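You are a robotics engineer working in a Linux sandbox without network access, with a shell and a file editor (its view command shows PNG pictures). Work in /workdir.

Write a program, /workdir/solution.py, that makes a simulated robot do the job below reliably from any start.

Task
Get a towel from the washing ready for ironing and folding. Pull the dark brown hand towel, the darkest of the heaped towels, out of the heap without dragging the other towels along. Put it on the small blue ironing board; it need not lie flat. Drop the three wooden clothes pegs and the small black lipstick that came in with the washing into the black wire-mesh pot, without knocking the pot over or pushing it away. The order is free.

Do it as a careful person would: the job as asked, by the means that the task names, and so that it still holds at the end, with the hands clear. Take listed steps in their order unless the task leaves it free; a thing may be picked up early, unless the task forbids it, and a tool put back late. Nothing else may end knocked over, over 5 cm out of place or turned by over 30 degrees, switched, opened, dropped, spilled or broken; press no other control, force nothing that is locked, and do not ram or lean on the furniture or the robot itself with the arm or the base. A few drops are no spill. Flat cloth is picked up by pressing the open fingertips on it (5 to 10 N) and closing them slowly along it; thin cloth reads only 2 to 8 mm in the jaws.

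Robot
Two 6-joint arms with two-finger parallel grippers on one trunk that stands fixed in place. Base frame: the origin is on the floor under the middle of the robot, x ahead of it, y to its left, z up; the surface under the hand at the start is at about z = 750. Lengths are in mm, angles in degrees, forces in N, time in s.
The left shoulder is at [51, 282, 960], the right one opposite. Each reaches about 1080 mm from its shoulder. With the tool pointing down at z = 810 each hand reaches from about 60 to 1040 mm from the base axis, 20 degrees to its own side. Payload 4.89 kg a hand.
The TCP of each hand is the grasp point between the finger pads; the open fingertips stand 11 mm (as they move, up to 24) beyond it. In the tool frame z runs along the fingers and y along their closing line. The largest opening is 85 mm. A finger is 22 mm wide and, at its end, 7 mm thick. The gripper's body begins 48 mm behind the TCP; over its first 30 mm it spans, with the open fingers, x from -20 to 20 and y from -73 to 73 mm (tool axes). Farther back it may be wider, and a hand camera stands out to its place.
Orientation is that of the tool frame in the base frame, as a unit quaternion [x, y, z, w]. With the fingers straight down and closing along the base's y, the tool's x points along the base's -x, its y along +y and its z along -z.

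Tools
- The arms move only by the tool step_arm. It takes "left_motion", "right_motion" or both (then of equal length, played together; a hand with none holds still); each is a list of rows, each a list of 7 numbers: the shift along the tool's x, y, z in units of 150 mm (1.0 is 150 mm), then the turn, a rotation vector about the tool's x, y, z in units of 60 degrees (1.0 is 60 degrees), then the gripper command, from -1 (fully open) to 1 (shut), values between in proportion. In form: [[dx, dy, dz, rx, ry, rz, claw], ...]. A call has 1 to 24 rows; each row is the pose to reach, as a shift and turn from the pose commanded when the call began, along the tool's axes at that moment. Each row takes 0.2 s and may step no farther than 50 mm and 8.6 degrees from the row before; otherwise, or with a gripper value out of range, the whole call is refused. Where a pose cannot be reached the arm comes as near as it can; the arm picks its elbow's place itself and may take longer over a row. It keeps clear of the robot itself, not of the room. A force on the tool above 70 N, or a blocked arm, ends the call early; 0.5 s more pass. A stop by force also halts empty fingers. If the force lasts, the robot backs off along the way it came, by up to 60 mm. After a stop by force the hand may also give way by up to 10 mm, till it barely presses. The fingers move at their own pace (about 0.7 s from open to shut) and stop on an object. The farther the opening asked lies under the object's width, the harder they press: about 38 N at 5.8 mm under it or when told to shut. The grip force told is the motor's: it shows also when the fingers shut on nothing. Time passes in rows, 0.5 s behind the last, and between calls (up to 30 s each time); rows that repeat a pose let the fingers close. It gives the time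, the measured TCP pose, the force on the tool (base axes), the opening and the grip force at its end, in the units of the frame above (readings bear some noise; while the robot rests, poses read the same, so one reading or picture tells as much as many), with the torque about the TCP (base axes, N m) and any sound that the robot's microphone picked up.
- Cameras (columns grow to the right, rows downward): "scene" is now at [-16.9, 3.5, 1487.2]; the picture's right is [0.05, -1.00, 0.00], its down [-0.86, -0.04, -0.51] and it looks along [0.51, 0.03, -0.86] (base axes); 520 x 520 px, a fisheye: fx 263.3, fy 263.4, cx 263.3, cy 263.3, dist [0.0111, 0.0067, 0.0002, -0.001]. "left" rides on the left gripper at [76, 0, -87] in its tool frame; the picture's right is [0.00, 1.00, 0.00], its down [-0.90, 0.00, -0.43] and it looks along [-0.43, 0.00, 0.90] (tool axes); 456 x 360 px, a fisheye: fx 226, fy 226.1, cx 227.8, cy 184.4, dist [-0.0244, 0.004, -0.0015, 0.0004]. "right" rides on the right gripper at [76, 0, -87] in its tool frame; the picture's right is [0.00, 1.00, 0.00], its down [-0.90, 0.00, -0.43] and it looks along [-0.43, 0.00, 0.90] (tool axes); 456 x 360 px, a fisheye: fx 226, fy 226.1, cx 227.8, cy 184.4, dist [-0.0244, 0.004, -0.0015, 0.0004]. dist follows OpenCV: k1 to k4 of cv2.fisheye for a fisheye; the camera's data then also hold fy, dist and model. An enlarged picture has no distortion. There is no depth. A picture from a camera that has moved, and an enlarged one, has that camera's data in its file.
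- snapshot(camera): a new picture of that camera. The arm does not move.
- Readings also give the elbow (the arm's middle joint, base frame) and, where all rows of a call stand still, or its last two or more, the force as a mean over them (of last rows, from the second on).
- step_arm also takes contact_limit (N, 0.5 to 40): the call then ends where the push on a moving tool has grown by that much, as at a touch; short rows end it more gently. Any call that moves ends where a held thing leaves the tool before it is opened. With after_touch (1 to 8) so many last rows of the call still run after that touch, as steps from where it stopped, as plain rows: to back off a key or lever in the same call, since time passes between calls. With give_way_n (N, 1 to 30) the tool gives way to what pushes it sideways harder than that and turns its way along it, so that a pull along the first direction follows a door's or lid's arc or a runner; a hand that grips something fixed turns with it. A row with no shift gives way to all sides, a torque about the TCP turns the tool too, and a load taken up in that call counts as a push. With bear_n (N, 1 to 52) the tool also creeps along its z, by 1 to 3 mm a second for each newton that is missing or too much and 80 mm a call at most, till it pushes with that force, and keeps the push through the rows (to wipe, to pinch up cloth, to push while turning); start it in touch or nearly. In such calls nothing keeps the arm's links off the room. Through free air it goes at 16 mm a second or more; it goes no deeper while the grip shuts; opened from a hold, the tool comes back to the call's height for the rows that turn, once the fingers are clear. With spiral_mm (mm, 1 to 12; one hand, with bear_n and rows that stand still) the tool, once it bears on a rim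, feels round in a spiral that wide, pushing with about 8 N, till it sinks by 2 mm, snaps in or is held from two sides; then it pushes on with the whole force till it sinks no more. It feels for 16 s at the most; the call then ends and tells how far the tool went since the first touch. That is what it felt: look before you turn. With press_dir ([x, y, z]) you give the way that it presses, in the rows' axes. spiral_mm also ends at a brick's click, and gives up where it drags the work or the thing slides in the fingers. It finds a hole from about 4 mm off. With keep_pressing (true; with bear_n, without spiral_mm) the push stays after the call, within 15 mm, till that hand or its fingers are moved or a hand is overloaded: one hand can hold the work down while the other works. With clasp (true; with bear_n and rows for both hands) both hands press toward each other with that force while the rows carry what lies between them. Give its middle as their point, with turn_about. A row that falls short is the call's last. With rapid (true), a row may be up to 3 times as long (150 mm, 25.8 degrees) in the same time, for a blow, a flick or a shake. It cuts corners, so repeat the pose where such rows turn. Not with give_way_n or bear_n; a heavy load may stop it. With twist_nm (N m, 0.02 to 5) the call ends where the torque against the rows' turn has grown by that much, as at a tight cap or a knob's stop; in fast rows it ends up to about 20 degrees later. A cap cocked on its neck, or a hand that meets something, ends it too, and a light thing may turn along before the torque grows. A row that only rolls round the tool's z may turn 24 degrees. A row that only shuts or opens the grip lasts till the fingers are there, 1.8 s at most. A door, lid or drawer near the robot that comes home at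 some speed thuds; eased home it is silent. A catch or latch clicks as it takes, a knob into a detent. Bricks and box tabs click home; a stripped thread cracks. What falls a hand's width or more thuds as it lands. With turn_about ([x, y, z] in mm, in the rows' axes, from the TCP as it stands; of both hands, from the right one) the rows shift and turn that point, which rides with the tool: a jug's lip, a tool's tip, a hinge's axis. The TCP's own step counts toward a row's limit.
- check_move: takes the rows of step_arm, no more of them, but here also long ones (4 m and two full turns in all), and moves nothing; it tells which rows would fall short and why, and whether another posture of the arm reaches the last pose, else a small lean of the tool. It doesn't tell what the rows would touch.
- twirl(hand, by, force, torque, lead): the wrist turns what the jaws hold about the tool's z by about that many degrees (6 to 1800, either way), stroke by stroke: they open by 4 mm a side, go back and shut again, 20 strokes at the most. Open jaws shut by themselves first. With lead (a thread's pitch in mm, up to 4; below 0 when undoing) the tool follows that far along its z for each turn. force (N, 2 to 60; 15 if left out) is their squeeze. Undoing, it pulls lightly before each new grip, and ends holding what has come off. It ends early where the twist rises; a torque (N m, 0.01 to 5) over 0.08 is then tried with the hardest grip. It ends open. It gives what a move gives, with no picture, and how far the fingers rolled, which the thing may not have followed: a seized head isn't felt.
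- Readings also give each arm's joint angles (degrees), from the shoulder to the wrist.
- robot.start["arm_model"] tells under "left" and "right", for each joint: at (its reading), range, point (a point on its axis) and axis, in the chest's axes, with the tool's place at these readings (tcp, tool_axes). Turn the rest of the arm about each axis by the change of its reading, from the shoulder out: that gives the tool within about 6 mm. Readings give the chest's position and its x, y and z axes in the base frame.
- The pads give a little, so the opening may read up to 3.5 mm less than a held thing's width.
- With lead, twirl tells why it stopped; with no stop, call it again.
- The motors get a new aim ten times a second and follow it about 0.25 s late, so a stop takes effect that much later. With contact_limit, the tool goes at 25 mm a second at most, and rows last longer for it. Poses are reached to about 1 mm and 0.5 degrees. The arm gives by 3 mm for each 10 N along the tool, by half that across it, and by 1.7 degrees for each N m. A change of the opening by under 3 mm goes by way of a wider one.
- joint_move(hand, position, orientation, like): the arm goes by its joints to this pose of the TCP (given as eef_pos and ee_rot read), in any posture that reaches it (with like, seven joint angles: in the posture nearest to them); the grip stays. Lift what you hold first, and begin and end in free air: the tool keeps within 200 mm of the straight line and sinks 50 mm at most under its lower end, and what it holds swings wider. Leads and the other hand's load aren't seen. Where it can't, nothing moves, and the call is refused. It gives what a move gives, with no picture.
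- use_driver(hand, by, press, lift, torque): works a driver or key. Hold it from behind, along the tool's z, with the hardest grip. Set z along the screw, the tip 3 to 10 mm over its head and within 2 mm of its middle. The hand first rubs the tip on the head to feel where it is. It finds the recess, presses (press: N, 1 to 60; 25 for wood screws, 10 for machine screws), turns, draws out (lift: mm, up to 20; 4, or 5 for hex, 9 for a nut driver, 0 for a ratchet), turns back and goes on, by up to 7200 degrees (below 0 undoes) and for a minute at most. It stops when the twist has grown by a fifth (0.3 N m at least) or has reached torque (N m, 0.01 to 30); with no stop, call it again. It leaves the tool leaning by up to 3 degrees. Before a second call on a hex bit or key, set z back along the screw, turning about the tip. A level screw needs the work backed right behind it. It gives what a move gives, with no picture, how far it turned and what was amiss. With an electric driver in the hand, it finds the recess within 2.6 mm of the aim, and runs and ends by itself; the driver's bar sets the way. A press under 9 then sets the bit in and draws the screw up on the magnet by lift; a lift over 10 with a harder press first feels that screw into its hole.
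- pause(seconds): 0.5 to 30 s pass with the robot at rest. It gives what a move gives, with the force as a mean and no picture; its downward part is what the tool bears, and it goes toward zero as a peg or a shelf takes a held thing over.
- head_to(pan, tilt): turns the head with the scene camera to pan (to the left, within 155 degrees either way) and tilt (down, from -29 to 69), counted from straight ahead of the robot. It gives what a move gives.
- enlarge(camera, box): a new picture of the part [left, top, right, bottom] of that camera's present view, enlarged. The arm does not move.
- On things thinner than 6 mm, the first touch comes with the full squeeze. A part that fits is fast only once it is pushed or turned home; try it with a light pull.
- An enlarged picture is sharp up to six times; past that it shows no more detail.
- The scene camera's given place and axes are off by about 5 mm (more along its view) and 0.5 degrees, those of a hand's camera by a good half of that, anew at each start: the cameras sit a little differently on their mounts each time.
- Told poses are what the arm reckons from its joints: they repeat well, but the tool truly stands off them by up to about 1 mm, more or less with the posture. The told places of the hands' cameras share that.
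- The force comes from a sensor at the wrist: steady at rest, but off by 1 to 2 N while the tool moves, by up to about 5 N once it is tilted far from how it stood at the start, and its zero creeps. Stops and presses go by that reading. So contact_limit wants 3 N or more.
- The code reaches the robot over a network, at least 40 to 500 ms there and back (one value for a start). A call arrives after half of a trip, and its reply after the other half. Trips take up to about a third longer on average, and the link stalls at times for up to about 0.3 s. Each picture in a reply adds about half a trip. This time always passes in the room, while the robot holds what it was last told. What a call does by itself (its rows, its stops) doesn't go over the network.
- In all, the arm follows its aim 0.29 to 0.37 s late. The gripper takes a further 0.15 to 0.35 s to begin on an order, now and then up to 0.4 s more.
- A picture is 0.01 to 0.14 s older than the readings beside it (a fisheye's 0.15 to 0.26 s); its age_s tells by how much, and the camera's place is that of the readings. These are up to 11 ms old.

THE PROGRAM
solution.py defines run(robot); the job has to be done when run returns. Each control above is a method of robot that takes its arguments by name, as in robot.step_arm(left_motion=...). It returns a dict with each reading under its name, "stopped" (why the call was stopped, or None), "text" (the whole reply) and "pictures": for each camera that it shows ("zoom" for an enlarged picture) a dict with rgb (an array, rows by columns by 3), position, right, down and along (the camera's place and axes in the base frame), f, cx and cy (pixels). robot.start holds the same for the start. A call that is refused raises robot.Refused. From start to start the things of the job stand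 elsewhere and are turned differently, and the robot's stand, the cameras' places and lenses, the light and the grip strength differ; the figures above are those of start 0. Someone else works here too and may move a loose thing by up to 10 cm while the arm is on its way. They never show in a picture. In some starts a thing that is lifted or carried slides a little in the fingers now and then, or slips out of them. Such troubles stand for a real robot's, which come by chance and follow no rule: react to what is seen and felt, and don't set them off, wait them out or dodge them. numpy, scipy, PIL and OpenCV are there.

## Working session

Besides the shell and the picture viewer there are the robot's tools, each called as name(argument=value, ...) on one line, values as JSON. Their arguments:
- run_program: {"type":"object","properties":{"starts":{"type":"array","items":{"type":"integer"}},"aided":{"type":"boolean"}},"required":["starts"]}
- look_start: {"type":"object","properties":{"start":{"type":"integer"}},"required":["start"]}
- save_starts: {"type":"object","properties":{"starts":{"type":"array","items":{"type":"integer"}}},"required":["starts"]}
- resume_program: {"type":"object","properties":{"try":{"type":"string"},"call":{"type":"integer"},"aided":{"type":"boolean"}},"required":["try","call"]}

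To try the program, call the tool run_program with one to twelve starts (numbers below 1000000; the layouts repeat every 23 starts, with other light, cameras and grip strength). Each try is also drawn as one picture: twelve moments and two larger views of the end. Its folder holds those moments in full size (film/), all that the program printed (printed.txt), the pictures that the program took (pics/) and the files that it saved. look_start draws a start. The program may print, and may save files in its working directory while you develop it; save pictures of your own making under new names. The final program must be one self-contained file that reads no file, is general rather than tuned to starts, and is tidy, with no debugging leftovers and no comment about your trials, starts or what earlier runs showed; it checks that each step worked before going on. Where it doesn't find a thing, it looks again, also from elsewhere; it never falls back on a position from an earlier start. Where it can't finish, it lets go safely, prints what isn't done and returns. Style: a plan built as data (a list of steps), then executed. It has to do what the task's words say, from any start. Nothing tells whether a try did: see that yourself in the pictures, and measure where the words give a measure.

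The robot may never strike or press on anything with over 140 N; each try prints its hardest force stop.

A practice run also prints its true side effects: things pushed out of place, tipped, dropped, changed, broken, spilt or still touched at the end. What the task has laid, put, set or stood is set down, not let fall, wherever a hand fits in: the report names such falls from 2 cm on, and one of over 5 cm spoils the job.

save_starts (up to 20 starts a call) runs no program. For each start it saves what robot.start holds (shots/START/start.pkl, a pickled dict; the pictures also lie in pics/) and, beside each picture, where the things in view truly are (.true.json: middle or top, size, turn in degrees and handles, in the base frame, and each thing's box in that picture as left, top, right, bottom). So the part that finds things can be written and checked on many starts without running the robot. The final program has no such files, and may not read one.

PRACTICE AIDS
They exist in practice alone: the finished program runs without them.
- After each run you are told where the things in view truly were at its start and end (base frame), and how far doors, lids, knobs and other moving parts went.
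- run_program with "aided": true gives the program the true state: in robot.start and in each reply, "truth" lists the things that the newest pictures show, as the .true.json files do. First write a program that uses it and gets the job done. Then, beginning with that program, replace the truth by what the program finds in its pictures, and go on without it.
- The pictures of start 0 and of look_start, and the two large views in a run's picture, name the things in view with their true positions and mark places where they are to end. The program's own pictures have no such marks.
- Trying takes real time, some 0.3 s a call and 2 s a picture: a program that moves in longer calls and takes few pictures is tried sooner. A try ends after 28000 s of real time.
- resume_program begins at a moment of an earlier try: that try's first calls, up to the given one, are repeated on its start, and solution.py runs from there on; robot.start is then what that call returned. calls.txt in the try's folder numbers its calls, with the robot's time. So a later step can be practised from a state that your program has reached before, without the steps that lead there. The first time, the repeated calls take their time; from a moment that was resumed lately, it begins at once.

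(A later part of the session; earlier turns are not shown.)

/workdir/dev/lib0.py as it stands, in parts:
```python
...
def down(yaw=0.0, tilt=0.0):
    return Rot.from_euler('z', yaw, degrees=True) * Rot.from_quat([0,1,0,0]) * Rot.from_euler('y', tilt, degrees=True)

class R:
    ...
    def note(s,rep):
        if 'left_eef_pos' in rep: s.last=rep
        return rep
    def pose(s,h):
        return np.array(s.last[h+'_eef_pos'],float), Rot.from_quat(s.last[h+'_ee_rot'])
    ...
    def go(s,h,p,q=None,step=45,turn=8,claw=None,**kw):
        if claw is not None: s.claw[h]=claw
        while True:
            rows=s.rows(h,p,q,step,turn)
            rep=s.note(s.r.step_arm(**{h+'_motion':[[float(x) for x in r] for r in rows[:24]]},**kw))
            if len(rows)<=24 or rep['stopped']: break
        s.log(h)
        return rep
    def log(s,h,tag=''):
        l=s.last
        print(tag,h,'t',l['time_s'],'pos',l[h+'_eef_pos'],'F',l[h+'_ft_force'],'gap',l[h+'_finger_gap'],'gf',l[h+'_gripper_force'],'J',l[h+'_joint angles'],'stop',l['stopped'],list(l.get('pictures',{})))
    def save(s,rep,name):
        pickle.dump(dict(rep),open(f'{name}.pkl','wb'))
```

run_program(starts=[0], aided=true)

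```text
start 0: the program ran to its end; ended at 18 s after 13 calls; force stops 0; side effects: none; picture: runs/003_start0/film.png
truly, at the start (base frame, mm): dark brown hand towel middle [838.0, -501.0, 763.0], its own corners [[921.0, -634.0, 753.0], [636.0, -534.0, 754.0], [686.0, -584.0, 754.0], [899.0, -659.0, 759.0]], 27% lying open; table ironing board top [820.0, -40.0, 800.0], turned -90.0 degrees; clothes peg middle [554.0, -149.0, 755.0], turned -133.0 degrees; pen pot middle [494.0, 240.0, 799.0], turned 124.0 degrees; clothes peg middle [402.0, 139.0, 755.0], turned 138.0 degrees; clothes peg middle [586.0, 59.0, 755.0], turned -159.0 degrees; black lipstick middle [397.0, -7.0, 757.0], turned -62.0 degrees; clothes peg jaw middle [552.0, -139.0, 755.0], turned to -0.0 degrees (shut 0.0, open 17.0); clothes peg jaw middle [589.0, 68.0, 755.0], turned to -0.0 degrees (shut 0.0, open 17.0); trolley castor middle [657.0, 483.0, 778.0], turned to 0.0 degrees (shut 0.0, open 360.0); trolley wheel middle [652.0, 483.0, 765.0], turned to 0.0 degrees (shut 0.0, open 360.0); clothes peg jaw middle [411.0, 141.0, 755.0], turned to -0.0 degrees (shut 0.0, open 17.0); cream trolley middle [838.0, 575.0, 1132.0], turned -90.0 degrees; table ironing board middle [820.0, 10.0, 775.0], turned -90.0 degrees; slate grey hand towel middle [716.0, -573.0, 816.0], its own corners [[870.0, -529.0, 837.0], [518.0, -546.0, 735.0], [559.0, -687.0, 819.0], [889.0, -715.0, 753.0]], 26% lying open
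truly, at the end (base frame, mm): dark brown hand towel middle [838.0, -501.0, 763.0], its own corners [[921.0, -634.0, 753.0], [636.0, -534.0, 754.0], [686.0, -584.0, 754.0], [899.0, -659.0, 759.0]], 27% lying open; table ironing board top [820.0, -40.0, 800.0], turned -90.0 degrees; clothes peg middle [554.0, -149.0, 755.0], turned -133.0 degrees; pen pot middle [494.0, 240.0, 799.0], turned 124.0 degrees; clothes peg middle [402.0, 139.0, 755.0], turned 138.0 degrees; clothes peg middle [586.0, 59.0, 755.0], turned -159.0 degrees; black lipstick middle [397.0, -7.0, 757.0], turned -62.0 degrees; clothes peg jaw middle [589.0, 68.0, 755.0], turned to -0.0 degrees (shut 0.0, open 17.0); trolley castor middle [657.0, 483.0, 778.0], turned to 0.0 degrees (shut 0.0, open 360.0); trolley wheel middle [652.0, 483.0, 765.0], turned to 0.0 degrees (shut 0.0, open 360.0); clothes peg jaw middle [552.0, -139.0, 755.0], turned to -0.0 degrees (shut 0.0, open 17.0); clothes peg jaw middle [411.0, 141.0, 755.0], turned to -0.0 degrees (shut 0.0, open 17.0); cream trolley middle [838.0, 575.0, 1132.0], turned -90.0 degrees; table ironing board middle [820.0, 10.0, 775.0], turned -90.0 degrees; slate grey hand towel middle [716.0, -573.0, 816.0], its own corners [[870.0, -529.0, 837.0], [518.0, -546.0, 735.0], [559.0, -687.0, 819.0], [889.0, -715.0, 753.0]], 26% lying open
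truly, parts that move: clothes peg jaw turns from 0 (shut) to 17 (open) degrees: -0 at the start, -0 to -0 on the way, -0 at the end; clothes peg jaw turns from 0 (shut) to 17 (open) degrees: -0 at the start, -0 to -0 on the way, -0 at the end; trolley castor turns from 0 (shut) to 360 (open) degrees: 0 at the start, 0 to 0 on the way, 0 at the end; trolley wheel turns from 0 (shut) to 360 (open) degrees: 0 at the start, 0 to 0 on the way, 0 at the end; clothes peg jaw turns from 0 (shut) to 17 (open) degrees: -0 at the start, -0 to -0 on the way, -0 at the end; left arm of the silver glasses turns from 0 (shut) to 90 (open) degrees: 0.5 at the start, 0.5 to 0.5 on the way, 0.5 at the end; clothes peg jaw turns from 0 (shut) to 17 (open) degrees: -0 at the start, -0 to -0 on the way, -0 at the end
0], [899.0, -659.0, 759.0]], 'top_z': 789.0, 'own_corners': [[921.0, -634.0, 753.0], [636.0, -534.0, 754.0], [686.0, -584.0, 754.0], [899.0, -659.0, 759.0]], 'lies_open': 0.27}, {'name': 'table ironing board', 'top': [820.0, -40.0, 800.0], 'size': [360.0, 280.0], 'yaw': -90.0}, {'name': 'clothes peg', 'centre': [554.0, -149.0, 755.0], 'size': [72.0, 7.0, 10.0], 'yaw': -133.0, 'tilt': 0, 'foot_top_z': [750.0, 760.0]}, {'name': 'pen pot', 'centre': [494.0, 240.0, 799.0], 'size': [80.0, 80.0, 98.0], 'yaw': 124.0, 'tilt': 0, 'foot_top_z': [750.0, 848.0]}, {'name': 'clothes peg', 'centre': [402.0, 139.0, 755.0], 'size': [72.0, 7.0, 10.0], 'yaw': 138.0, 'tilt': 0, 'foot_top_z': [750.0, 760.0]}, {'name': 'clothes peg', 'centre': [586.0, 59.0, 755.0], 'size': [72.0, 7.0, 10.0], 'yaw': -159.0, 'tilt': 0, 'foot_top_z': [750.0, 760.0]}, {'name': 'black lipstick', 'centre': [397.0, -7.0, 757.0], 'size': [56.0, 14.0, 14.0], 'yaw': -62.0, 'tilt': 0, 'foot_top_z': [750.0, 764.0]}, {'name': 'clothes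 peg jaw', 'centre': [589.0, 68.0, 755.0], 'moves': 'turns', 'axis': [0.0, 0.0, 1.0], 'pivot': [583.0, 61.0, 755.0], 'now': -0.0, 'shut_open': [0.0, 17.0]}, {'name': 'trolley castor', 'centre': [657.0, 483.0, 778.0], 'moves': 'turns', 'axis': [0.0, 0.0, 1.0], 'pivot': [661.0, 483.0, 750.0], 'now': 0.0, 'shut_open': [0.0, 360.0]}, {'name': 'trolley wheel', 'centre': [652.0, 483.0, 765.0], 'moves': 'turns', 'axis': [0.0, -1.0, 0.0], 'pivot': [652.0, 483.0, 765.0], 'now': 0.0, 'shut_open': [0.0, 360.0]}, {'name': 'clothes peg jaw', 'centre': [552.0, -139.0, 755.0], 'moves': 'turns', 'axis': [0.0, 0.0, 1.0], 'pivot': [550.0, -148.0, 755.0], 'now': -0.0, 'shut_open': [0.0, 17.0]}, {'name': 'clothes peg jaw', 'centre': [411.0, 141.0, 755.0], 'moves': 'turns', 'axis': [0.0, 0.0, 1.0], 'pivot': [403.0, 143.0, 755.0], 'now': -0.0, 'shut_open': [0.0, 17.0]}, {'name': 'cream trolley', 'centre': [838.0, 575.0, 1132.0], 'size': [235.0, 376.0, 684.0], 'yaw': -90.0, 'tilt': 0, 'foot_top_z': [790.0, 1474.0]}, {'name': 'table ironing board', 'centre': [820.0, 10.0, 775.0], 'size': [500.0, 300.0, 50.0], 'yaw': -90.0, 'tilt': 0, 'foot_top_z': [750.0, 800.0]}, {'name': 'slate grey hand towel', 'centre': [716.0, -573.0, 816.0], 'corners': [[889.0, -715.0, 753.0], [905.0, -532.0, 840.0], [518.0, -546.0, 735.0], [641.0, -766.0, 821.0]], 'top_z': 888.0, 'own_corners': [[870.0, -529.0, 837.0], [518.0, -546.0, 735.0], [559.0, -687.0, 819.0], [889.0, -715.0, 753.0]], 'lies_open': 0.26}], 'pictures': {}}
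```

```bash
cd /workdir; ls -R runs/003_start0; cat runs/003_start0/calls.txt; cut -c1-600 runs/003_start0/printed.txt
```

```text
runs/003_start0:
a1.pkl
a10.pkl
a2.pkl
a3.pkl
a4.pkl
a5.pkl
a6.pkl
a7.pkl
a8.pkl
a9.pkl
calls.txt
film
film.png
pics
printed.txt
solution.py

runs/003_start0/film:
00_0s.png
01_0s.png
02_5s.png
03_5s.png
04_5s.png
05_13s.png
06_13s.png
07_17s.png
08_17s.png
09_17s.png
10_18s.png
11_18s.png

runs/003_start0/pics:
000_left.json
000_left.png
000_right.json
000_right.png
000_scene.json
000_scene.png
005_right.json
005_right.png
006_zoom.json
006_zoom.png
012_scene.json
012_scene.png
013_zoom.json
013_zoom.png
1 1.5 s head_to
2 3.2 s step_arm
3 5.3 s step_arm
4 5.5 s snapshot
5 5.9 s enlarge
6 7.7 s step_arm
7 10.0 s step_arm
8 13.3 s step_arm
9 16.7 s step_arm
10 17.0 s snapshot
11 17.3 s enlarge
12 17.7 s check_move
13 17.9 s check_move
time_s: 1.5
left_eef_pos: [619.5, 248.2, 1061.8]
left_ee_rot: [0.0, 1.0, 0.0, 0.0]
left_ft_force: [0.1, -0.2, 0.2]
left_wrist_torque: [0.03, 0.0, 0.01]
left_finger_gap: 85.1
left_gripper_force: 0.1
left_joint angles: [3.8, 11.4, 0.0, 89.3, 100.7, 90.0, 3.8]
left_elbow: [144.0, 407.0, 1376.9]
right_eef_pos: [558.8, -241.4, 1071.8]
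right_ee_rot: [0.001, 1.0, 0.001, 0.001]
right_ft_force: [0.2, 0.2, 0.2]
right_wrist_torque: [-0.03, 0.03, 0.01]
right_finger_gap: 85.1
right_gripper_force: 0.0
right_joint angles: [5.0, 3.6, 0.0, 96.8, 100.5, 89.9, 5.1]
right_elbow: [85.7, -410.9, 1384.1]
chest position: [-0.0, -0.1, 959.9]
chest axes: [[1.0, 0.0, 0.0], [0.0, 1.0, 0.0], [0.0, 0.0, 1.0]]
head pan, tilt: [-25.0, 42.0]
dict_keys(['stopped', 'text', 'time_s', 'left_eef_pos', 'left_ee_rot', 'left_ft_force', 'left_wrist_torque', 'left_finger_gap', 'left_gripper_force', 'left_joint angles', 'left_elbow', 'right_eef_pos', 'right_ee_rot', 'right_ft_force', 'right_wrist_torque', 'right_finger_gap', 'right_gripper_force', 'right_joint angles', 'right_elbow', 'chest position', 'chest axes', 'head pan, tilt', 'truth', 'pictures']) []
 right t 3.2 pos [560.1, -380.0, 1100.3] F [-0.2, 0.2, -0.1] gap 85.1 gf 0.0 J [-11.0, -0.9, 0.0, 97.2, 96.4, 89.8, -11.0] stop None []
time_s: 3.2
left_eef_pos: [619.6, 248.0, 1061.9]
left_ee_rot: [0.0, 1.0, 0.0, 0.0]
left_ft_force: [-0.4, 0.0, 0.5]
left_wrist_torque: [-0.01, -0.08, -0.01]
left_finger_gap: 85.1
left_gripper_force: 0.1
left_joint angles: [3.8, 11.4, 0.0, 89.2, 100.7, 90.0, 3.8]
left_elbow: [144.0, 407.0, 1376.9]
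right_eef_pos: [560.1, -380.0, 1100.3]
right_ee_rot: [0.001, 1.0, 0.002, 0.002]
right_ft_force: [-0.2, 0.2, -0.1]
right_wrist_torque: [-0.02, -0.04, -0.03]
right_finger_gap: 85.1
right_gripper_force: 0.0
right_joint angles: [-11.0, -0.9, 0.0, 97.2, 96.4, 89.8, -11.0]
right_elbow: [55.0, -412.1, 1384.9]
right joints allow a turn about the tool's z of: [180.0, -160.0]
chest position: [-0.0, -0.1, 959.9]
chest axes: [[1.0, -0.0001, 0.0], [0.0001, 1.0, 0.0], [0.0, 0.0, 1.0]]
head pan, tilt: [-25.0, 42.0]
 right t 5.3 pos [799.6, -429.4, 1048.5] F [-0.4, 0.1, 1.1] gap 85.1 gf 0.1 J [-11.2, 34.0, 0.0, 59.0, 92.6, 90.1, -11.1] stop None []
taken dict_keys(['stopped', 'text', 'taken', 'truth', 'pictures'])
1.28 times; it has an f, cx and cy of its own dict_keys(['stopped', 'text', '1.28 times; it has an f, cx and cy of its own', 'truth', 'pictures']) {'position': array([ 724.3, -429.7, 1136.9]), 'right': array([1.e-04, 1.e+00, 3.e-04]), 'down': array([ 9.045e-01, -2.000e-04,  4.264e-01]), 'along': array([ 4.264e-01,  2.000e-04, -9.045e-01]), 'f': 288.6, 'cx': 264.4, 'cy': 421.4, 'age_s': 0.216, 'rgb': (456, 456, 3)}
 right t 7.7 pos [850.3, -479.2, 1051.9] F [-0.1, 0.0, 1.5] gap 85.1 gf 0.0 J [-16.1, 29.3, 0.0, 75.6, 128.8, 83.4, -14.9] stop None []
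 right t 10.0 pos [849.2, -480.6, 1048.9] F [0.1, 0.8, 1.0] gap 85.1 gf 0.0 J [-13.1, 62.6, 0.0, 4.7, 54.4, 93.2, -12.9] stop None []
 right t 13.3 pos [749.1, -349.4, 950.7] F [0.5, -0.4, 0.8] gap 85.1 gf 0.0 J [-5.4, 29.9, 0.0, 80.3, 110.1, 89.8, 84.7] stop None []
 right t 16.7 pos [500.2, -300.8, 1099.9] F [-0.2, 0.1, 0.1] gap 85.1 gf 0.1 J [-2.0, -7.4, 0.0, 103.1, 95.8, 89.9, -2.5] stop None []
2.59 times; it has an f, cx and cy of its own {'position': array([  -7.8,  -36.5, 1511. ]), 'right': array([-0.4232, -0.906 ,  0.    ]), 'down': array([-0.606 ,  0.283 , -0.7434]), 'along': array([ 0.6736, -0.3146, -0.6688]), 'f': 683.0, 'cx': 178.1, 'cy': 270.1, 'age_s': 0.195, 'rgb': (520, 520, 3)}
{'stopped': None, 'text': 'every row is in reach', 'every row is in reach': '', 'truth': [{'name': 'dark brown hand towel', 'centre': [838.0, -501.0, 763.0], 'corners': [[1022.0, -527.0, 779.0], [718.0, -356.0, 766.0], [636.0, -534.0, 754.0], [899.0, -659.0, 759.0]], 'top_z': 789.0, 'own_corners': [[921.0, -634.0, 753.0], [636.0, -534.0, 754.0], [686.0, -584.0, 754.0], [899.0, -659.0, 759.0]], 'lies_open': 0.27}, {'name': 'table ironing board', 'top': [820.0, -40.0, 800.0], 'size': [360.0, 280.0], 'yaw': -90.0}, {'name': 'clothes peg', 'centre': [554.0, -149.0, 755.0], 'size': [72.0, 7.0, 10.0
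{'stopped': None, 'text': 'right hand would fall short: row 1 (row 1: joint 3 at its end (1 is at the shoulder); short by 515.0 mm and 34.0 degrees; no clear posture reaches the last pose from here)', 'right hand would fall short': 'row 1 (row 1: joint 3 at its end (1 is at the shoulder); short by 515.0 mm and 34.0 degrees; no clear posture reaches the last pose from here)', 'truth': [{'name': 'dark brown hand towel', 'centre': [838.0, -501.0, 763.0], 'corners': [[1022.0, -527.0, 779.0], [718.0, -356.0, 766.0], [636.0, -534.0, 754.0], [899.0, -659.0, 759.0]], 'top_z': 789.0, 'own_corners': [[9
```

View /workdir/runs/003_start0/film.png

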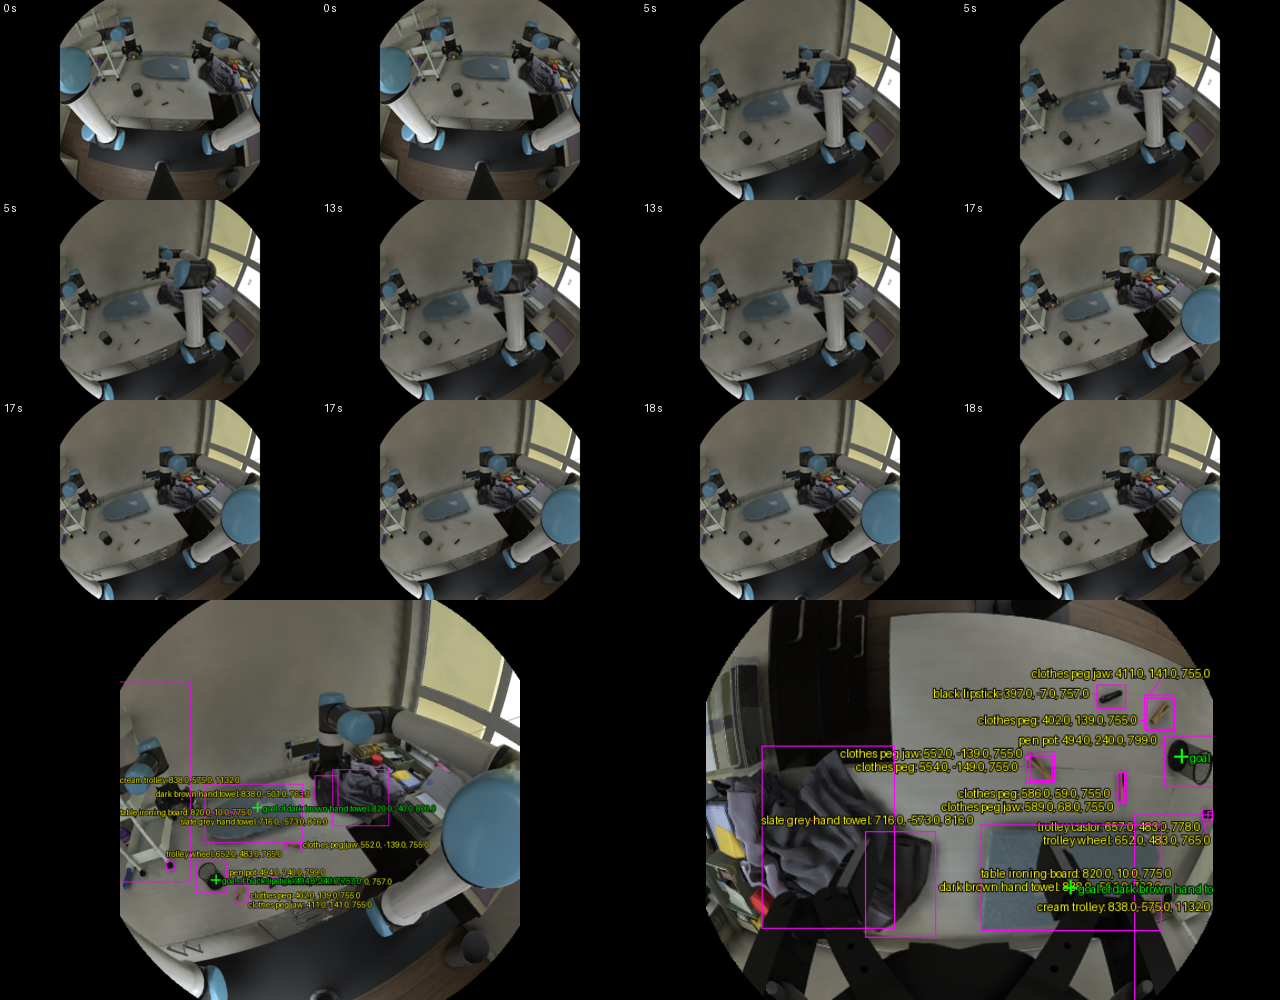

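```bash
cd /workdir; cat > dev/mont.py <<'E'
import sys, numpy as np
from PIL import Image, ImageDraw
# mont.py out cols scale gamma files...
out,cols,sc,gam=sys.argv[1],int(sys.argv[2]),float(sys.argv[3]),float(sys.argv[4])
ims=[]
for f in sys.argv[5:]:
    a=np.asarray(Image.open(f).convert('RGB')).astype(float)/255
    im=Image.fromarray((a**gam*255).astype(np.uint8))
    im=im.resize((int(im.width*sc),int(im.height*sc)),Image.BICUBIC)
    ImageDraw.Draw(im).text((3,3),'/'.join(f.split('/')[-3:]).replace('pics/',''),fill=(255,255,0))
    ims.append(im)
w=max(i.width for i in ims);h=max(i.height for i in ims)
W=Image.new('RGB',(w*min(cols,len(ims)),h*((len(ims)+cols-1)//cols)))
for k,i in enumerate(ims): W.paste(i,((k%cols)*w,(k//cols)*h))
W.save(out)
E
python3 dev/mont.py v/m.png 2 1.6 0.7 runs/003_start0/pics/005_right.png runs/003_start0/pics/013_zoom.png
```

```text
(no output)
```

View /workdir/v/m.png

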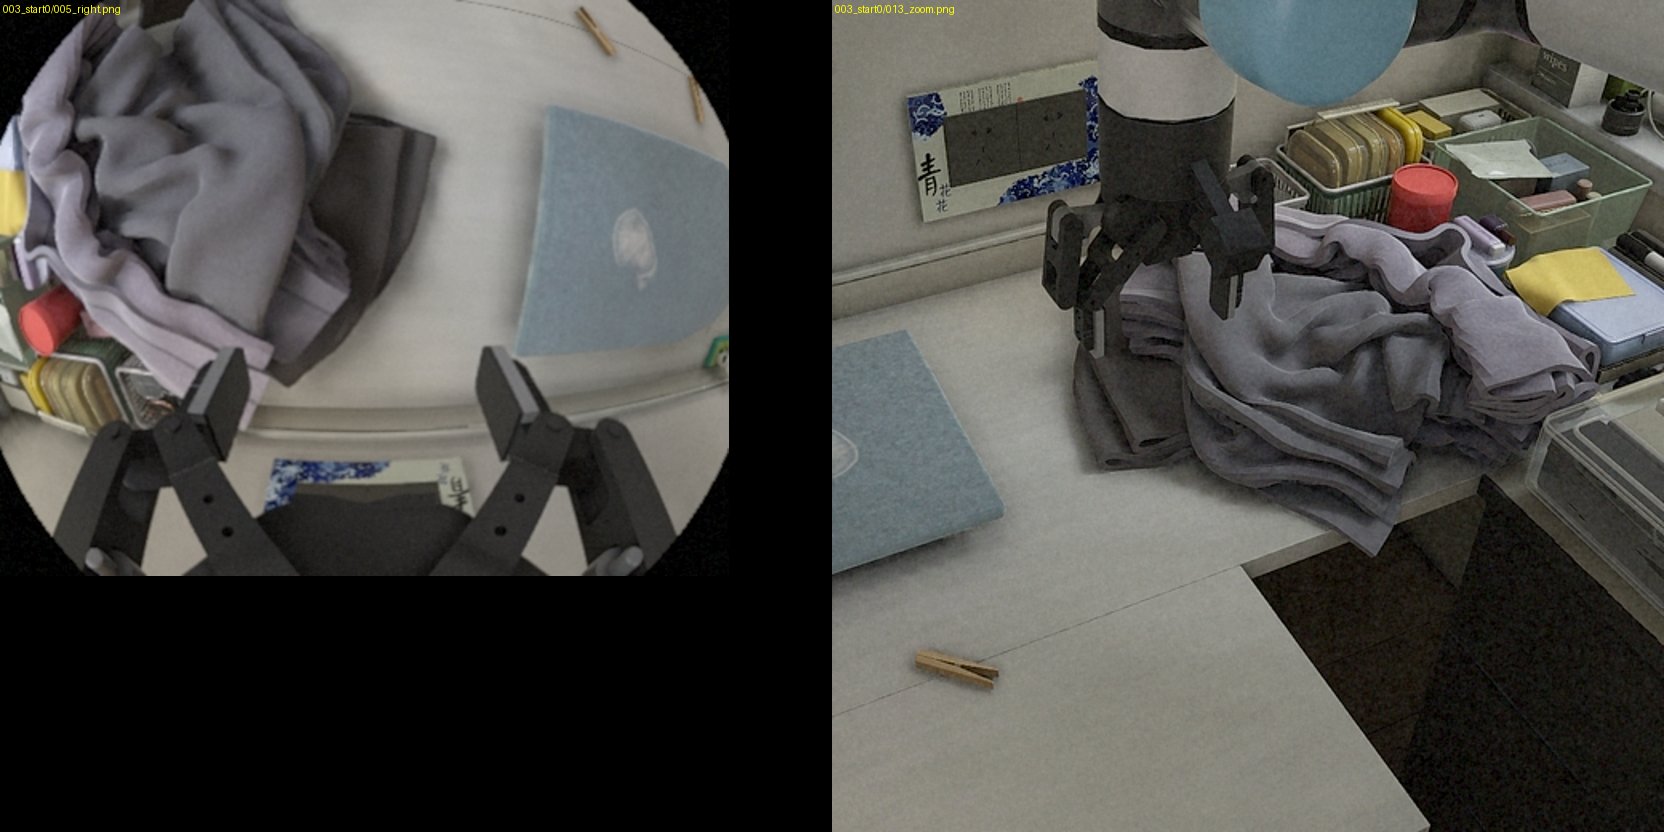

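```bash
cd /workdir; cat > dev/cam.py <<'E'
import numpy as np, cv2, json, pickle
from PIL import Image
def load(png):
    c=json.load(open(png[:-4]+'.json'))
    c={k:(np.array(v,float) if isinstance(v,list) else v) for k,v in c.items()}
    c['rgb']=np.asarray(Image.open(png).convert('RGB'))
    return c
def project(c,P):
    d=np.asarray(P,float)-c['position']
    x,y,z=d@c['right'],d@c['down'],d@c['along']
    if c.get('model')=='fisheye':
        r=np.hypot(x,y)+1e-9; t=np.arctan2(r,z); k=c['dist']; t2=t*t
        s=t*(1+t2*(k[0]+t2*(k[1]+t2*(k[2]+t2*k[3]))))/r
    else: s=1/np.maximum(z,1e-6)
    return np.stack([c['cx']+c['f']*x*s,c['cy']+c.get('fy',c['f'])*y*s],-1)
def ortho(c,x0,x1,y0,y1,z,res=1.0):
    xs=np.arange(x1,x0,-res); ys=np.arange(y1,y0,-res)
    X,Y=np.meshgrid(xs,ys,indexing='ij')
    uv=project(c,np.stack([X,Y,np.full_like(X,z)],-1)).astype(np.float32)
    return cv2.remap(c['rgb'],uv[...,0]-.5,uv[...,1]-.5,cv2.INTER_LINEAR)
def grid(im,x0,x1,y0,y1,res,gam=0.7,st=100):
    im=((im/255.)**gam*255).astype(np.uint8).copy()
    for x in range(int(np.ceil(x0/st))*st,int(x1),st):
        r=int((x1-x)/res); im[r,::4]=(255,255,0); cv2.putText(im,str(x),(0,r-2),0,0.4,(255,255,0))
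    for y in range(int(np.ceil(y0/st))*st,int(y1),st):
        r=min(int((y1-y)/res),im.shape[1]-1); im[::4,r]=(255,255,0); cv2.putText(im,str(y),(r+2,12),0,0.4,(255,255,0))
    return im
E
python3 -c "
import sys; sys.path.insert(0,'dev')
from cam import *
c=load('runs/003_start0/pics/005_right.png')
B=(480,1100,-850,-150)
a=grid(ortho(c,*B,765,0.8),*B,0.8)
c=load('runs/003_start0/pics/013_zoom.png')
b=grid(ortho(c,*B,765,0.8),*B,0.8)
Image.fromarray(np.hstack([a,b])).save('v/m.png')
"
```

```text
(no output)
```

View /workdir/v/m.png

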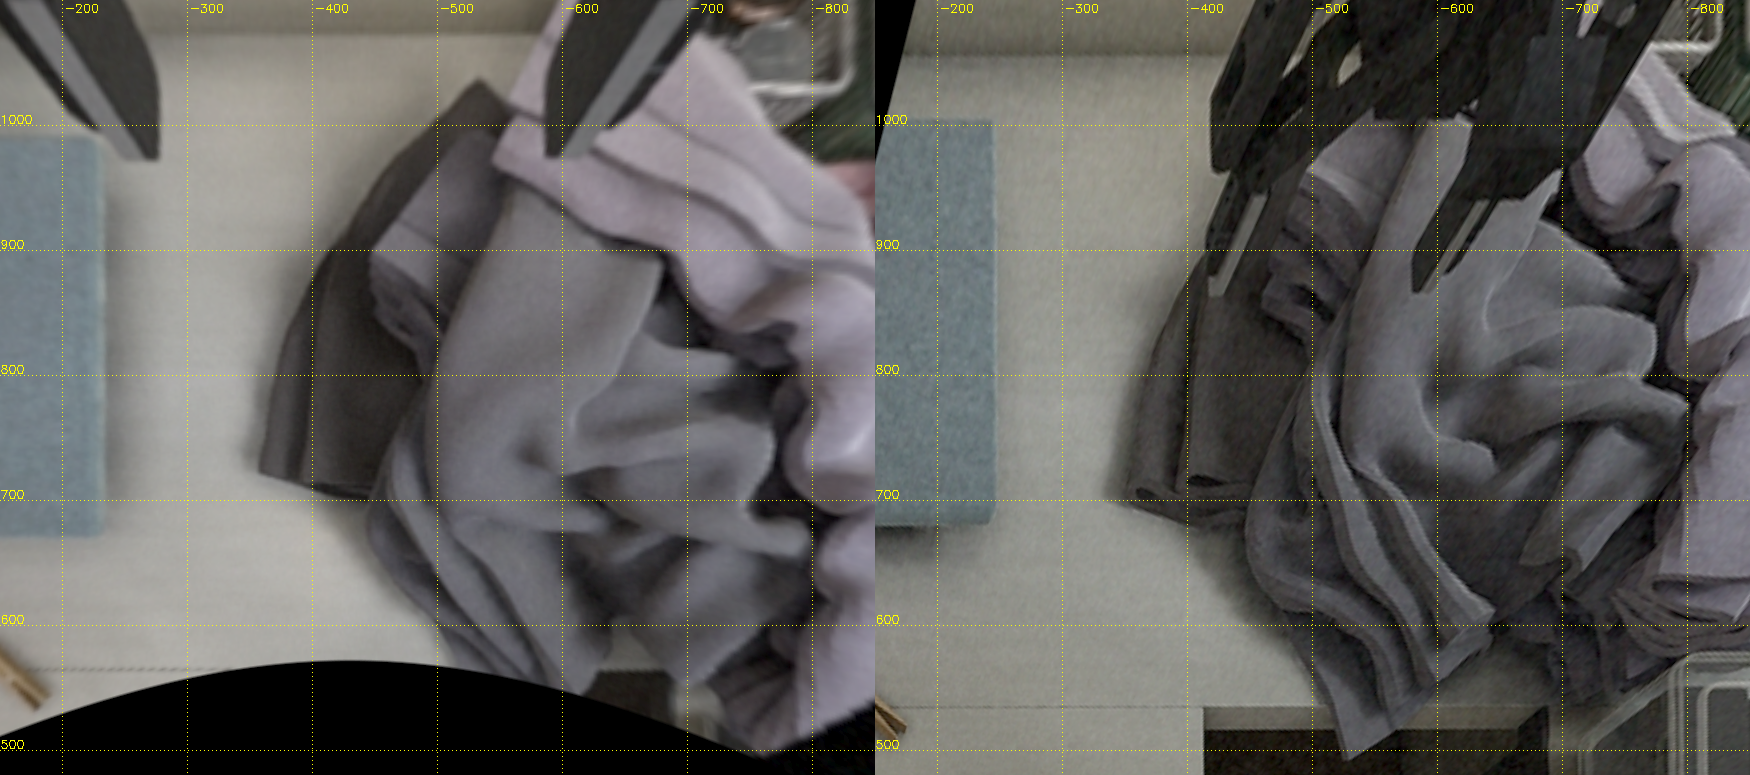

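```bash
cd /workdir; cat >> dev/lib0.py <<'E'
    def towels(s,rep=None,tag=''):
        rep=rep or s.last
        for t in rep.get('truth',[]):
            if 'towel' in t['name']: print('   ',tag,t['name'],t['centre'],t['own_corners'],t['top_z'],t['lies_open'])
    def snap(s,cam,name=None):
        rep=s.r.snapshot(camera=cam)
        s.towels(rep)
        return rep
    def zoom(s,box,cam='scene'):
        rep=s.r.enlarge(camera=cam,box=box)
        s.towels(rep)
        return rep
    def hold(s,h,claws,**kw):
        rep=s.note(s.r.step_arm(**{h+'_motion':[[0,0,0,0,0,0,float(c)] for c in claws]},**kw))
        s.claw[h]=float(claws[-1]); s.log(h,'hold'); return rep
E
cat > dev/e2.py <<'E'
def run(robot):
    b=R(robot); h='right'
    b.note(robot.head_to(pan=-20,tilt=42))
    Z=[170,150,390,370]
    b.go(h,[775,-405,900],down(0),claw=-0.6); b.snap(h)
    b.go(h,[775,-405,820],down(0))
    rep=b.go(h,[775,-405,760],down(0),step=5,contact_limit=4); print(rep['text'])
    rep=b.hold(h,[-0.6]*4+list(np.linspace(-0.6,1,14))+[1]*4,bear_n=7); print(rep['text'])
    b.snap(h)
    p=b.pose(h)[0]
    b.go(h,p+[0,10,30],step=6); b.snap(h); b.zoom(Z)
    for k in range(1,5):
        b.go(h,p+[-10*k,10+70*k,30+20*k],step=8); b.zoom(Z)
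    b.go(h,[760,-100,1100],step=15); b.zoom(Z)
    b.go(h,[760,-100,1300],step=15); b.zoom(Z); b.snap('scene'); b.snap('left')
E
cat dev/lib0.py dev/e2.py > solution.py
```

```text
(no output)
```

run_program(starts=[0], aided=true)

```text
start 0: the program ran to its end; ended at 39 s after 24 calls; force stops 0; side effects: hand towel dark is still touched; picture: runs/004_start0/film.png
truly, at the start (base frame, mm): dark brown hand towel middle [838.0, -501.0, 763.0], its own corners [[921.0, -634.0, 753.0], [636.0, -534.0, 754.0], [686.0, -584.0, 754.0], [899.0, -659.0, 759.0]], 27% lying open; table ironing board top [820.0, -40.0, 800.0], turned -90.0 degrees; clothes peg middle [554.0, -149.0, 755.0], turned -133.0 degrees; pen pot middle [494.0, 240.0, 799.0], turned 124.0 degrees; clothes peg middle [402.0, 139.0, 755.0], turned 138.0 degrees; clothes peg middle [586.0, 59.0, 755.0], turned -159.0 degrees; black lipstick middle [397.0, -7.0, 757.0], turned -62.0 degrees; clothes peg jaw middle [552.0, -139.0, 755.0], turned to -0.0 degrees (shut 0.0, open 17.0); clothes peg jaw middle [589.0, 68.0, 755.0], turned to -0.0 degrees (shut 0.0, open 17.0); trolley castor middle [657.0, 483.0, 778.0], turned to 0.0 degrees (shut 0.0, open 360.0); trolley wheel middle [652.0, 483.0, 765.0], turned to 0.0 degrees (shut 0.0, open 360.0); clothes peg jaw middle [411.0, 141.0, 755.0], turned to -0.0 degrees (shut 0.0, open 17.0); cream trolley middle [838.0, 575.0, 1132.0], turned -90.0 degrees; table ironing board middle [820.0, 10.0, 775.0], turned -90.0 degrees; slate grey hand towel middle [716.0, -573.0, 816.0], its own corners [[870.0, -529.0, 837.0], [518.0, -546.0, 735.0], [559.0, -687.0, 819.0], [889.0, -715.0, 753.0]], 26% lying open
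truly, at the end (base frame, mm): dark brown hand towel middle [781.0, -106.0, 1062.0], its own corners [[777.0, -188.0, 864.0], [684.0, -76.0, 997.0], [662.0, -113.0, 1038.0], [823.0, -169.0, 884.0]], 9% lying open; table ironing board top [820.0, -40.0, 800.0], turned -90.0 degrees; clothes peg middle [554.0, -149.0, 755.0], turned -133.0 degrees; pen pot middle [494.0, 240.0, 799.0], turned 124.0 degrees; clothes peg middle [402.0, 139.0, 755.0], turned 138.0 degrees; clothes peg middle [586.0, 59.0, 755.0], turned -159.0 degrees; black lipstick middle [397.0, -7.0, 757.0], turned -62.0 degrees; clothes peg jaw middle [589.0, 68.0, 755.0], turned to -0.0 degrees (shut 0.0, open 17.0); trolley castor middle [657.0, 483.0, 778.0], turned to 0.0 degrees (shut 0.0, open 360.0); trolley wheel middle [652.0, 483.0, 765.0], turned to 0.0 degrees (shut 0.0, open 360.0); clothes peg jaw middle [411.0, 141.0, 755.0], turned to -0.0 degrees (shut 0.0, open 17.0); cream trolley middle [838.0, 575.0, 1132.0], turned -90.0 degrees; table ironing board middle [820.0, 10.0, 775.0], turned -90.0 degrees
truly, parts that move: clothes peg jaw turns from 0 (shut) to 17 (open) degrees: -0 at the start, -0 to -0 on the way, -0 at the end; clothes peg jaw turns from 0 (shut) to 17 (open) degrees: -0 at the start, -0 to -0 on the way, -0 at the end; trolley castor turns from 0 (shut) to 360 (open) degrees: 0 at the start, 0 to 0 on the way, 0 at the end; trolley wheel turns from 0 (shut) to 360 (open) degrees: 0 at the start, 0 to 0 on the way, 0 at the end; clothes peg jaw turns from 0 (shut) to 17 (open) degrees: -0 at the start, -0 to -0 on the way, -0 at the end; top white drawer unit drawer slides from 0 (shut) to 475 (open) mm: 0 at the start, 0 to 0 on the way, 0 at the end
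536.0, -773.0, 811.0], [583.0, -837.0, 814.0], [933.0, -494.0, 869.0]] 889.0 0.14
 right t 23.9 pos [754.8, -257.1, 861.2] F [0.2, -2.3, -0.8] gap 14.7 gf 37.3 J [2.5, 37.7, 0.0, 81.9, 119.7, 90.3, 2.7] stop None []
     dark brown hand towel [806.0, -352.0, 785.0] [[881.0, -515.0, 753.0], [618.0, -337.0, 754.0], [652.0, -377.0, 761.0], [862.0, -534.0, 769.0]] 877.0 0.25
     slate grey hand towel [694.0, -531.0, 807.0] [[827.0, -444.0, 838.0], [517.0, -554.0, 726.0], [557.0, -697.0, 820.0], [870.0, -631.0, 753.0]] 873.0 0.26
     dark mauve bath towel [728.0, -596.0, 788.0] [[884.0, -390.0, 782.0], [586.0, -786.0, 753.0], [532.0, -720.0, 808.0], [799.0, -372.0, 874.0]] 874.0 0.12
 right t 27.2 pos [745.8, -187.1, 880.6] F [-0.2, -1.7, -0.6] gap 14.7 gf 37.8 J [8.2, 37.7, 0.0, 78.5, 116.3, 90.3, 8.4] stop None []
     dark brown hand towel [797.0, -281.0, 799.0] [[844.0, -494.0, 753.0], [620.0, -248.0, 754.0], [640.0, -287.0, 760.0], [857.0, -463.0, 759.0]] 898.0 0.24
     slate grey hand towel [691.0, -529.0, 804.0] [[823.0, -438.0, 825.0], [517.0, -557.0, 722.0], [557.0, -697.0, 820.0], [870.0, -631.0, 753.0]] 867.0 0.26
 right t 30.5 pos [734.5, -116.6, 901.7] F [0.2, -1.1, 0.0] gap 14.7 gf 36.9 J [13.9, 38.5, 0.0, 73.8, 112.4, 90.2, 13.7] stop None []
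     dark brown hand towel [781.0, -209.0, 820.0] [[825.0, -418.0, 753.0], [616.0, -197.0, 753.0], [621.0, -182.0, 764.0], [840.0, -389.0, 758.0]] 919.0 0.24
     slate grey hand towel [692.0, -529.0, 803.0] [[826.0, -435.0, 813.0], [517.0, -557.0, 722.0], [557.0, -697.0, 820.0], [870.0, -631.0, 753.0]] 866.0 0.26
 right t 34.6 pos [760.8, -100.7, 1099.4] F [-0.1, 0.9, -0.8] gap 14.4 gf 36.7 J [14.5, 39.4, 0.0, 42.8, 82.3, 90.1, 14.3] stop None []
     dark brown hand towel [785.0, -114.0, 956.0] [[807.0, -240.0, 804.0], [684.0, -76.0, 891.0], [664.0, -112.0, 932.0], [864.0, -203.0, 803.0]] 1118.0 0.1
 right t 37.5 pos [758.4, -100.9, 1205.9] F [-0.4, 0.2, -0.5] gap 14.4 gf 36.4 J [14.5, 52.8, 0.0, 1.1, 54.1, 90.1, 14.4] stop None []
     dark brown hand towel [781.0, -107.0, 1061.0] [[775.0, -192.0, 865.0], [685.0, -76.0, 997.0], [663.0, -115.0, 1038.0], [823.0, -172.0, 884.0]] 1224.0 0.09
     dark brown hand towel [782.0, -107.0, 1062.0] [[778.0, -191.0, 865.0], [685.0, -81.0, 996.0], [663.0, -115.0, 1038.0], [824.0, -172.0, 884.0]] 1224.0 0.09
     dark brown hand towel [781.0, -108.0, 1062.0] [[773.0, -194.0, 866.0], [685.0, -76.0, 997.0], [662.0, -112.0, 1038.0], [820.0, -175.0, 885.0]] 1224.0 0.09
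```

```bash
cd /workdir; grep -v '^left\|^chest\|^head' runs/004_start0/printed.txt | cut -c1-300; ls runs/004_start0/pics/*.png; python3 dev/mont.py v/m.png 4 0.9 0.7 $(ls runs/004_start0/pics/*.png | grep -v 000_)
```

```text
 right t 3.9 pos [775.2, -405.6, 899.7] F [-0.5, -0.2, 1.1] gap 68.5 gf 0.0 J [-9.7, 35.5, 0.0, 79.3, 114.7, 89.9, -9.6] stop None []
     dark brown hand towel [838.0, -501.0, 763.0] [[921.0, -634.0, 753.0], [636.0, -534.0, 754.0], [686.0, -584.0, 754.0], [899.0, -659.0, 759.0]] 789.0 0.27
     slate grey hand towel [716.0, -573.0, 816.0] [[870.0, -529.0, 837.0], [518.0, -546.0, 735.0], [559.0, -687.0, 819.0], [889.0, -715.0, 753.0]] 888.0 0.26
     dark mauve bath towel [743.0, -644.0, 792.0] [[925.0, -520.0, 778.0], [585.0, -786.0, 753.0], [528.0, -709.0, 808.0], [856.0, -441.0, 849.0]] 851.0 0.11
     mauve grey bath towel [784.0, -720.0, 827.0] [[957.0, -531.0, 808.0], [533.0, -765.0, 810.0], [576.0, -839.0, 808.0], [925.0, -515.0, 881.0]] 895.0 0.13
 right t 5.7 pos [775.0, -404.2, 820.5] F [0.1, -0.6, 0.7] gap 68.5 gf 0.1 J [-9.6, 40.8, 0.0, 83.3, 124.1, 89.9, -9.5] stop None []
 right t 8.5 pos [775.2, -405.2, 785.4] F [-0.7, 0.2, 3.3] gap 68.5 gf 0.6 J [-9.5, 43.6, 0.0, 84.3, 128.1, 90.2, -9.4] stop stopped in row 10 (right hand): the force on the tool changed by as much as was asked; the commanded pose now lies on the row's line, as far along as the tool got []
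time_s: 8.5
right_eef_pos: [775.2, -405.2, 785.4]
right_ee_rot: [0.001, 1.0, -0.003, 0.001]
right_ft_force: [-0.7, 0.2, 3.3]
right_wrist_torque: [-0.09, -0.02, -0.03]
right_finger_gap: 68.5
right_gripper_force: 0.6
right_joint angles: [-9.5, 43.6, 0.0, 84.3, 128.1, 90.2, -9.4]
right_elbow: [350.1, -462.1, 1268.0]
right joints allow a turn about the tool's z of: [180.0, -160.0]
stopped in row 10 (right hand): the force on the tool changed by as much as was asked; the commanded pose now lies on the row's line, as far along as the tool got
hold right t 14.4 pos [775.6, -407.0, 790.8] F [0.5, -3.0, 7.3] gap 15.2 gf 38.0 J [-9.5, 43.1, 0.0, 84.3, 127.9, 90.6, -9.4] stop None []
time_s: 14.4
right_eef_pos: [775.6, -407.0, 790.8]
right_ee_rot: [0.002, 1.0, -0.006, 0.002]
right_ft_force: [0.5, -3.0, 7.3]
right_mean force: [0.28, -2.43, 7.74]
right_wrist_torque: [-0.09, -0.05, -0.1]
right_finger_gap: 15.2
right_gripper_force: 38.0
right_joint angles: [-9.5, 43.1, 0.0, 84.3, 127.9, 90.6, -9.4]
right_elbow: [347.9, -461.0, 1269.9]
right joints allow a turn about the tool's z of: [180.0, -160.0]
     dark brown hand towel [840.0, -494.0, 764.0] [[921.0, -634.0, 753.0], [642.0, -531.0, 753.0], [689.0, -565.0, 758.0], [899.0, -658.0, 760.0]] 807.0 0.26
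     slate grey hand towel [717.0, -571.0, 815.0] [[871.0, -526.0, 837.0], [518.0, -546.0, 735.0], [559.0, -687.0, 819.0], [889.0, -715.0, 753.0]] 887.0 0.26
     dark mauve bath towel [743.0, -643.0, 792.0] [[926.0, -518.0, 778.0], [585.0, -786.0, 753.0], [528.0, -709.0, 808.0], [859.0, -438.0, 850.0]] 851.0 0.11
     mauve grey bath towel [785.0, -719.0, 827.0] [[959.0, -530.0, 808.0], [533.0, -765.0, 810.0], [576.0, -839.0, 808.0], [927.0, -514.0, 880.0]] 894.0 0.13
 right t 17.0 pos [774.8, -395.9, 816.5] F [0.5, -2.3, -1.1] gap 14.7 gf 37.3 J [-8.8, 41.0, 0.0, 83.5, 124.7, 90.3, -8.6] stop None []
     dark brown hand towel [839.0, -487.0, 769.0] [[920.0, -633.0, 753.0], [646.0, -529.0, 753.0], [691.0, -554.0, 758.0], [899.0, -654.0, 762.0]] 833.0 0.26
     slate grey hand towel [717.0, -569.0, 815.0] [[871.0, -521.0, 837.0], [518.0, -546.0, 735.0], [559.0, -687.0, 819.0], [888.0, -711.0, 753.0]] 886.0 0.26
     dark mauve bath towel [743.0, -640.0, 791.0] [[925.0, -512.0, 778.0], [585.0, -786.0, 753.0], [528.0, -709.0, 808.0], [858.0, -434.0, 853.0]] 853.0 0.11
     mauve grey bath towel [785.0, -717.0, 826.0] [[958.0, -524.0, 807.0], [533.0, -766.0, 810.0], [576.0, -838.0, 808.0], [928.0, -511.0, 880.0]] 893.0 0.13
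     dark brown hand towel [839.0, -487.0, 769.0] [[920.0, -633.0, 753.0], [646.0, -529.0, 753.0], [691.0, -554.0, 758.0], [899.0, -654.0, 762.0]] 833.0 0.26
     slate grey hand towel [717.0, -569.0, 815.0] [[871.0, -521.0, 837.0], [518.0, -546.0, 735.0], [559.0, -687.0, 819.0], [888.0, -711.0, 753.0]] 886.0 0.26
     dark mauve bath towel [743.0, -640.0, 791.0] [[925.0, -512.0, 778.0], [585.0, -786.0, 753.0], [528.0, -709.0, 808.0], [858.0, -434.0, 853.0]] 853.0 0.11
     mauve grey bath towel [785.0, -717.0, 826.0] [[958.0, -524.0, 807.0], [533.0, -766.0, 810.0], [576.0, -838.0, 808.0], [928.0, -511.0, 880.0]] 893.0 0.13
 right t 20.6 pos [765.7, -327.4, 841.3] F [0.3, -2.5, -1.4] gap 14.7 gf 36.9 J [-3.2, 38.8, 0.0, 83.3, 122.2, 90.3, -3.1] stop None []
     dark brown hand towel [824.0, -423.0, 777.0] [[905.0, -577.0, 753.0], [646.0, -462.0, 753.0], [685.0, -480.0, 757.0], [885.0, -599.0, 761.0]] 856.0 0.25
     slate grey hand towel [705.0, -545.0, 811.0] [[849.0, -476.0, 838.0], [517.0, -549.0, 731.0], [558.0, -692.0, 820.0], [875.0, -660.0, 753.0]] 879.0 0.26
     dark mauve bath towel [736.0, -616.0, 790.0] [[905.0, -454.0, 779.0], [585.0, -786.0, 753.0], [530.0, -714.0, 808.0], [830.0, -397.0, 871.0]] 871.0 0.12
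     mauve grey bath towel [785.0, -699.0, 817.0] [[938.0, -472.0, 807.0], [536.0, -773.0, 811.0], [583.0, -837.0, 814.0], [933.0, -494.0, 869.0]] 889.0 0.14
 right t 23.9 pos [754.8, -257.1, 861.2] F [0.2, -2.3, -0.8] gap 14.7 gf 37.3 J [2.5, 37.7, 0.0, 81.9, 119.7, 90.3, 2.7] stop None []
     dark brown hand towel [806.0, -352.0, 785.0] [[881.0, -515.0, 753.0], [618.0, -337.0, 754.0], [652.0, -377.0, 761.0], [862.0, -534.0, 769.0]] 877.0 0.25
     slate grey hand towel [694.0, -531.0, 807.0] [[827.0, -444.0, 838.0], [517.0, -554.0, 726.0], [557.0, -697.0, 820.0], [870.0, -631.0, 753.0]] 873.0 0.26
     dark mauve bath towel [728.0, -596.0, 788.0] [[884.0, -390.0, 782.0], [586.0, -786.0, 753.0], [532.0, -720.0, 808.0], [799.0, -372.0, 874.0]] 874.0 0.12
 right t 27.2 pos [745.8, -187.1, 880.6] F [-0.2, -1.7, -0.6] gap 14.7 gf 37.8 J [8.2, 37.7, 0.0, 78.5, 116.3, 90.3, 8.4] stop None []
     dark brown hand towel [797.0, -281.0, 799.0] [[844.0, -494.0, 753.0], [620.0, -248.0, 754.0], [640.0, -287.0, 760.0], [857.0, -463.0, 759.0]] 898.0 0.24
     slate grey hand towel [691.0, -529.0, 804.0] [[823.0, -438.0, 825.0], [517.0, -557.0, 722.0], [557.0, -697.0, 820.0], [870.0, -631.0, 753.0]] 867.0 0.26
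 right t 30.5 pos [734.5, -116.6, 901.7] F [0.2, -1.1, 0.0] gap 14.7 gf 36.9 J [13.9, 38.5, 0.0, 73.8, 112.4, 90.2, 13.7] stop None []
     dark brown hand towel [781.0, -209.0, 820.0] [[825.0, -418.0, 753.0], [616.0, -197.0, 753.0], [621.0, -182.0, 764.0], [840.0, -389.0, 758.0]] 919.0 0.24
     slate grey hand towel [692.0, -529.0, 803.0] [[826.0, -435.0, 813.0], [517.0, -557.0, 722.0], [557.0, -697.0, 820.0], [870.0, -631.0, 753.0]] 866.0 0.26
 right t 34.6 pos [760.8, -100.7, 1099.4] F [-0.1, 0.9, -0.8] gap 14.4 gf 36.7 J [14.5, 39.4, 0.0, 42.8, 82.3, 90.1, 14.3] stop None []
     dark brown hand towel [785.0, -114.0, 956.0] [[807.0, -240.0, 804.0], [684.0, -76.0, 891.0], [664.0, -112.0, 932.0], [864.0, -203.0, 803.0]] 1118.0 0.1
 right t 37.5 pos [758.4, -100.9, 1205.9] F [-0.4, 0.2, -0.5] gap 14.4 gf 36.4 J [14.5, 52.8, 0.0, 1.1, 54.1, 90.1, 14.4] stop None []
     dark brown hand towel [781.0, -107.0, 1061.0] [[775.0, -192.0, 865.0], [685.0, -76.0, 997.0], [663.0, -115.0, 1038.0], [823.0, -172.0, 884.0]] 1224.0 0.09
     dark brown hand towel [782.0, -107.0, 1062.0] [[778.0, -191.0, 865.0], [685.0, -81.0, 996.0], [663.0, -115.0, 1038.0], [824.0, -172.0, 884.0]] 1224.0 0.09
     dark brown hand towel [781.0, -108.0, 1062.0] [[773.0, -194.0, 866.0], [685.0, -76.0, 997.0], [662.0, -112.0, 1038.0], [820.0, -175.0, 885.0]] 1224.0 0.09
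runs/004_start0/pics/000_left.png
runs/004_start0/pics/000_right.png
runs/004_start0/pics/000_scene.png
runs/004_start0/pics/003_right.png
runs/004_start0/pics/009_right.png
runs/004_start0/pics/011_right.png
runs/004_start0/pics/012_zoom.png
runs/004_start0/pics/015_zoom.png
runs/004_start0/pics/017_zoom.png
runs/004_start0/pics/020_zoom.png
runs/004_start0/pics/022_zoom.png
runs/004_start0/pics/025_zoom.png
runs/004_start0/pics/027_zoom.png
runs/004_start0/pics/028_scene.png
runs/004_start0/pics/029_left.png
```

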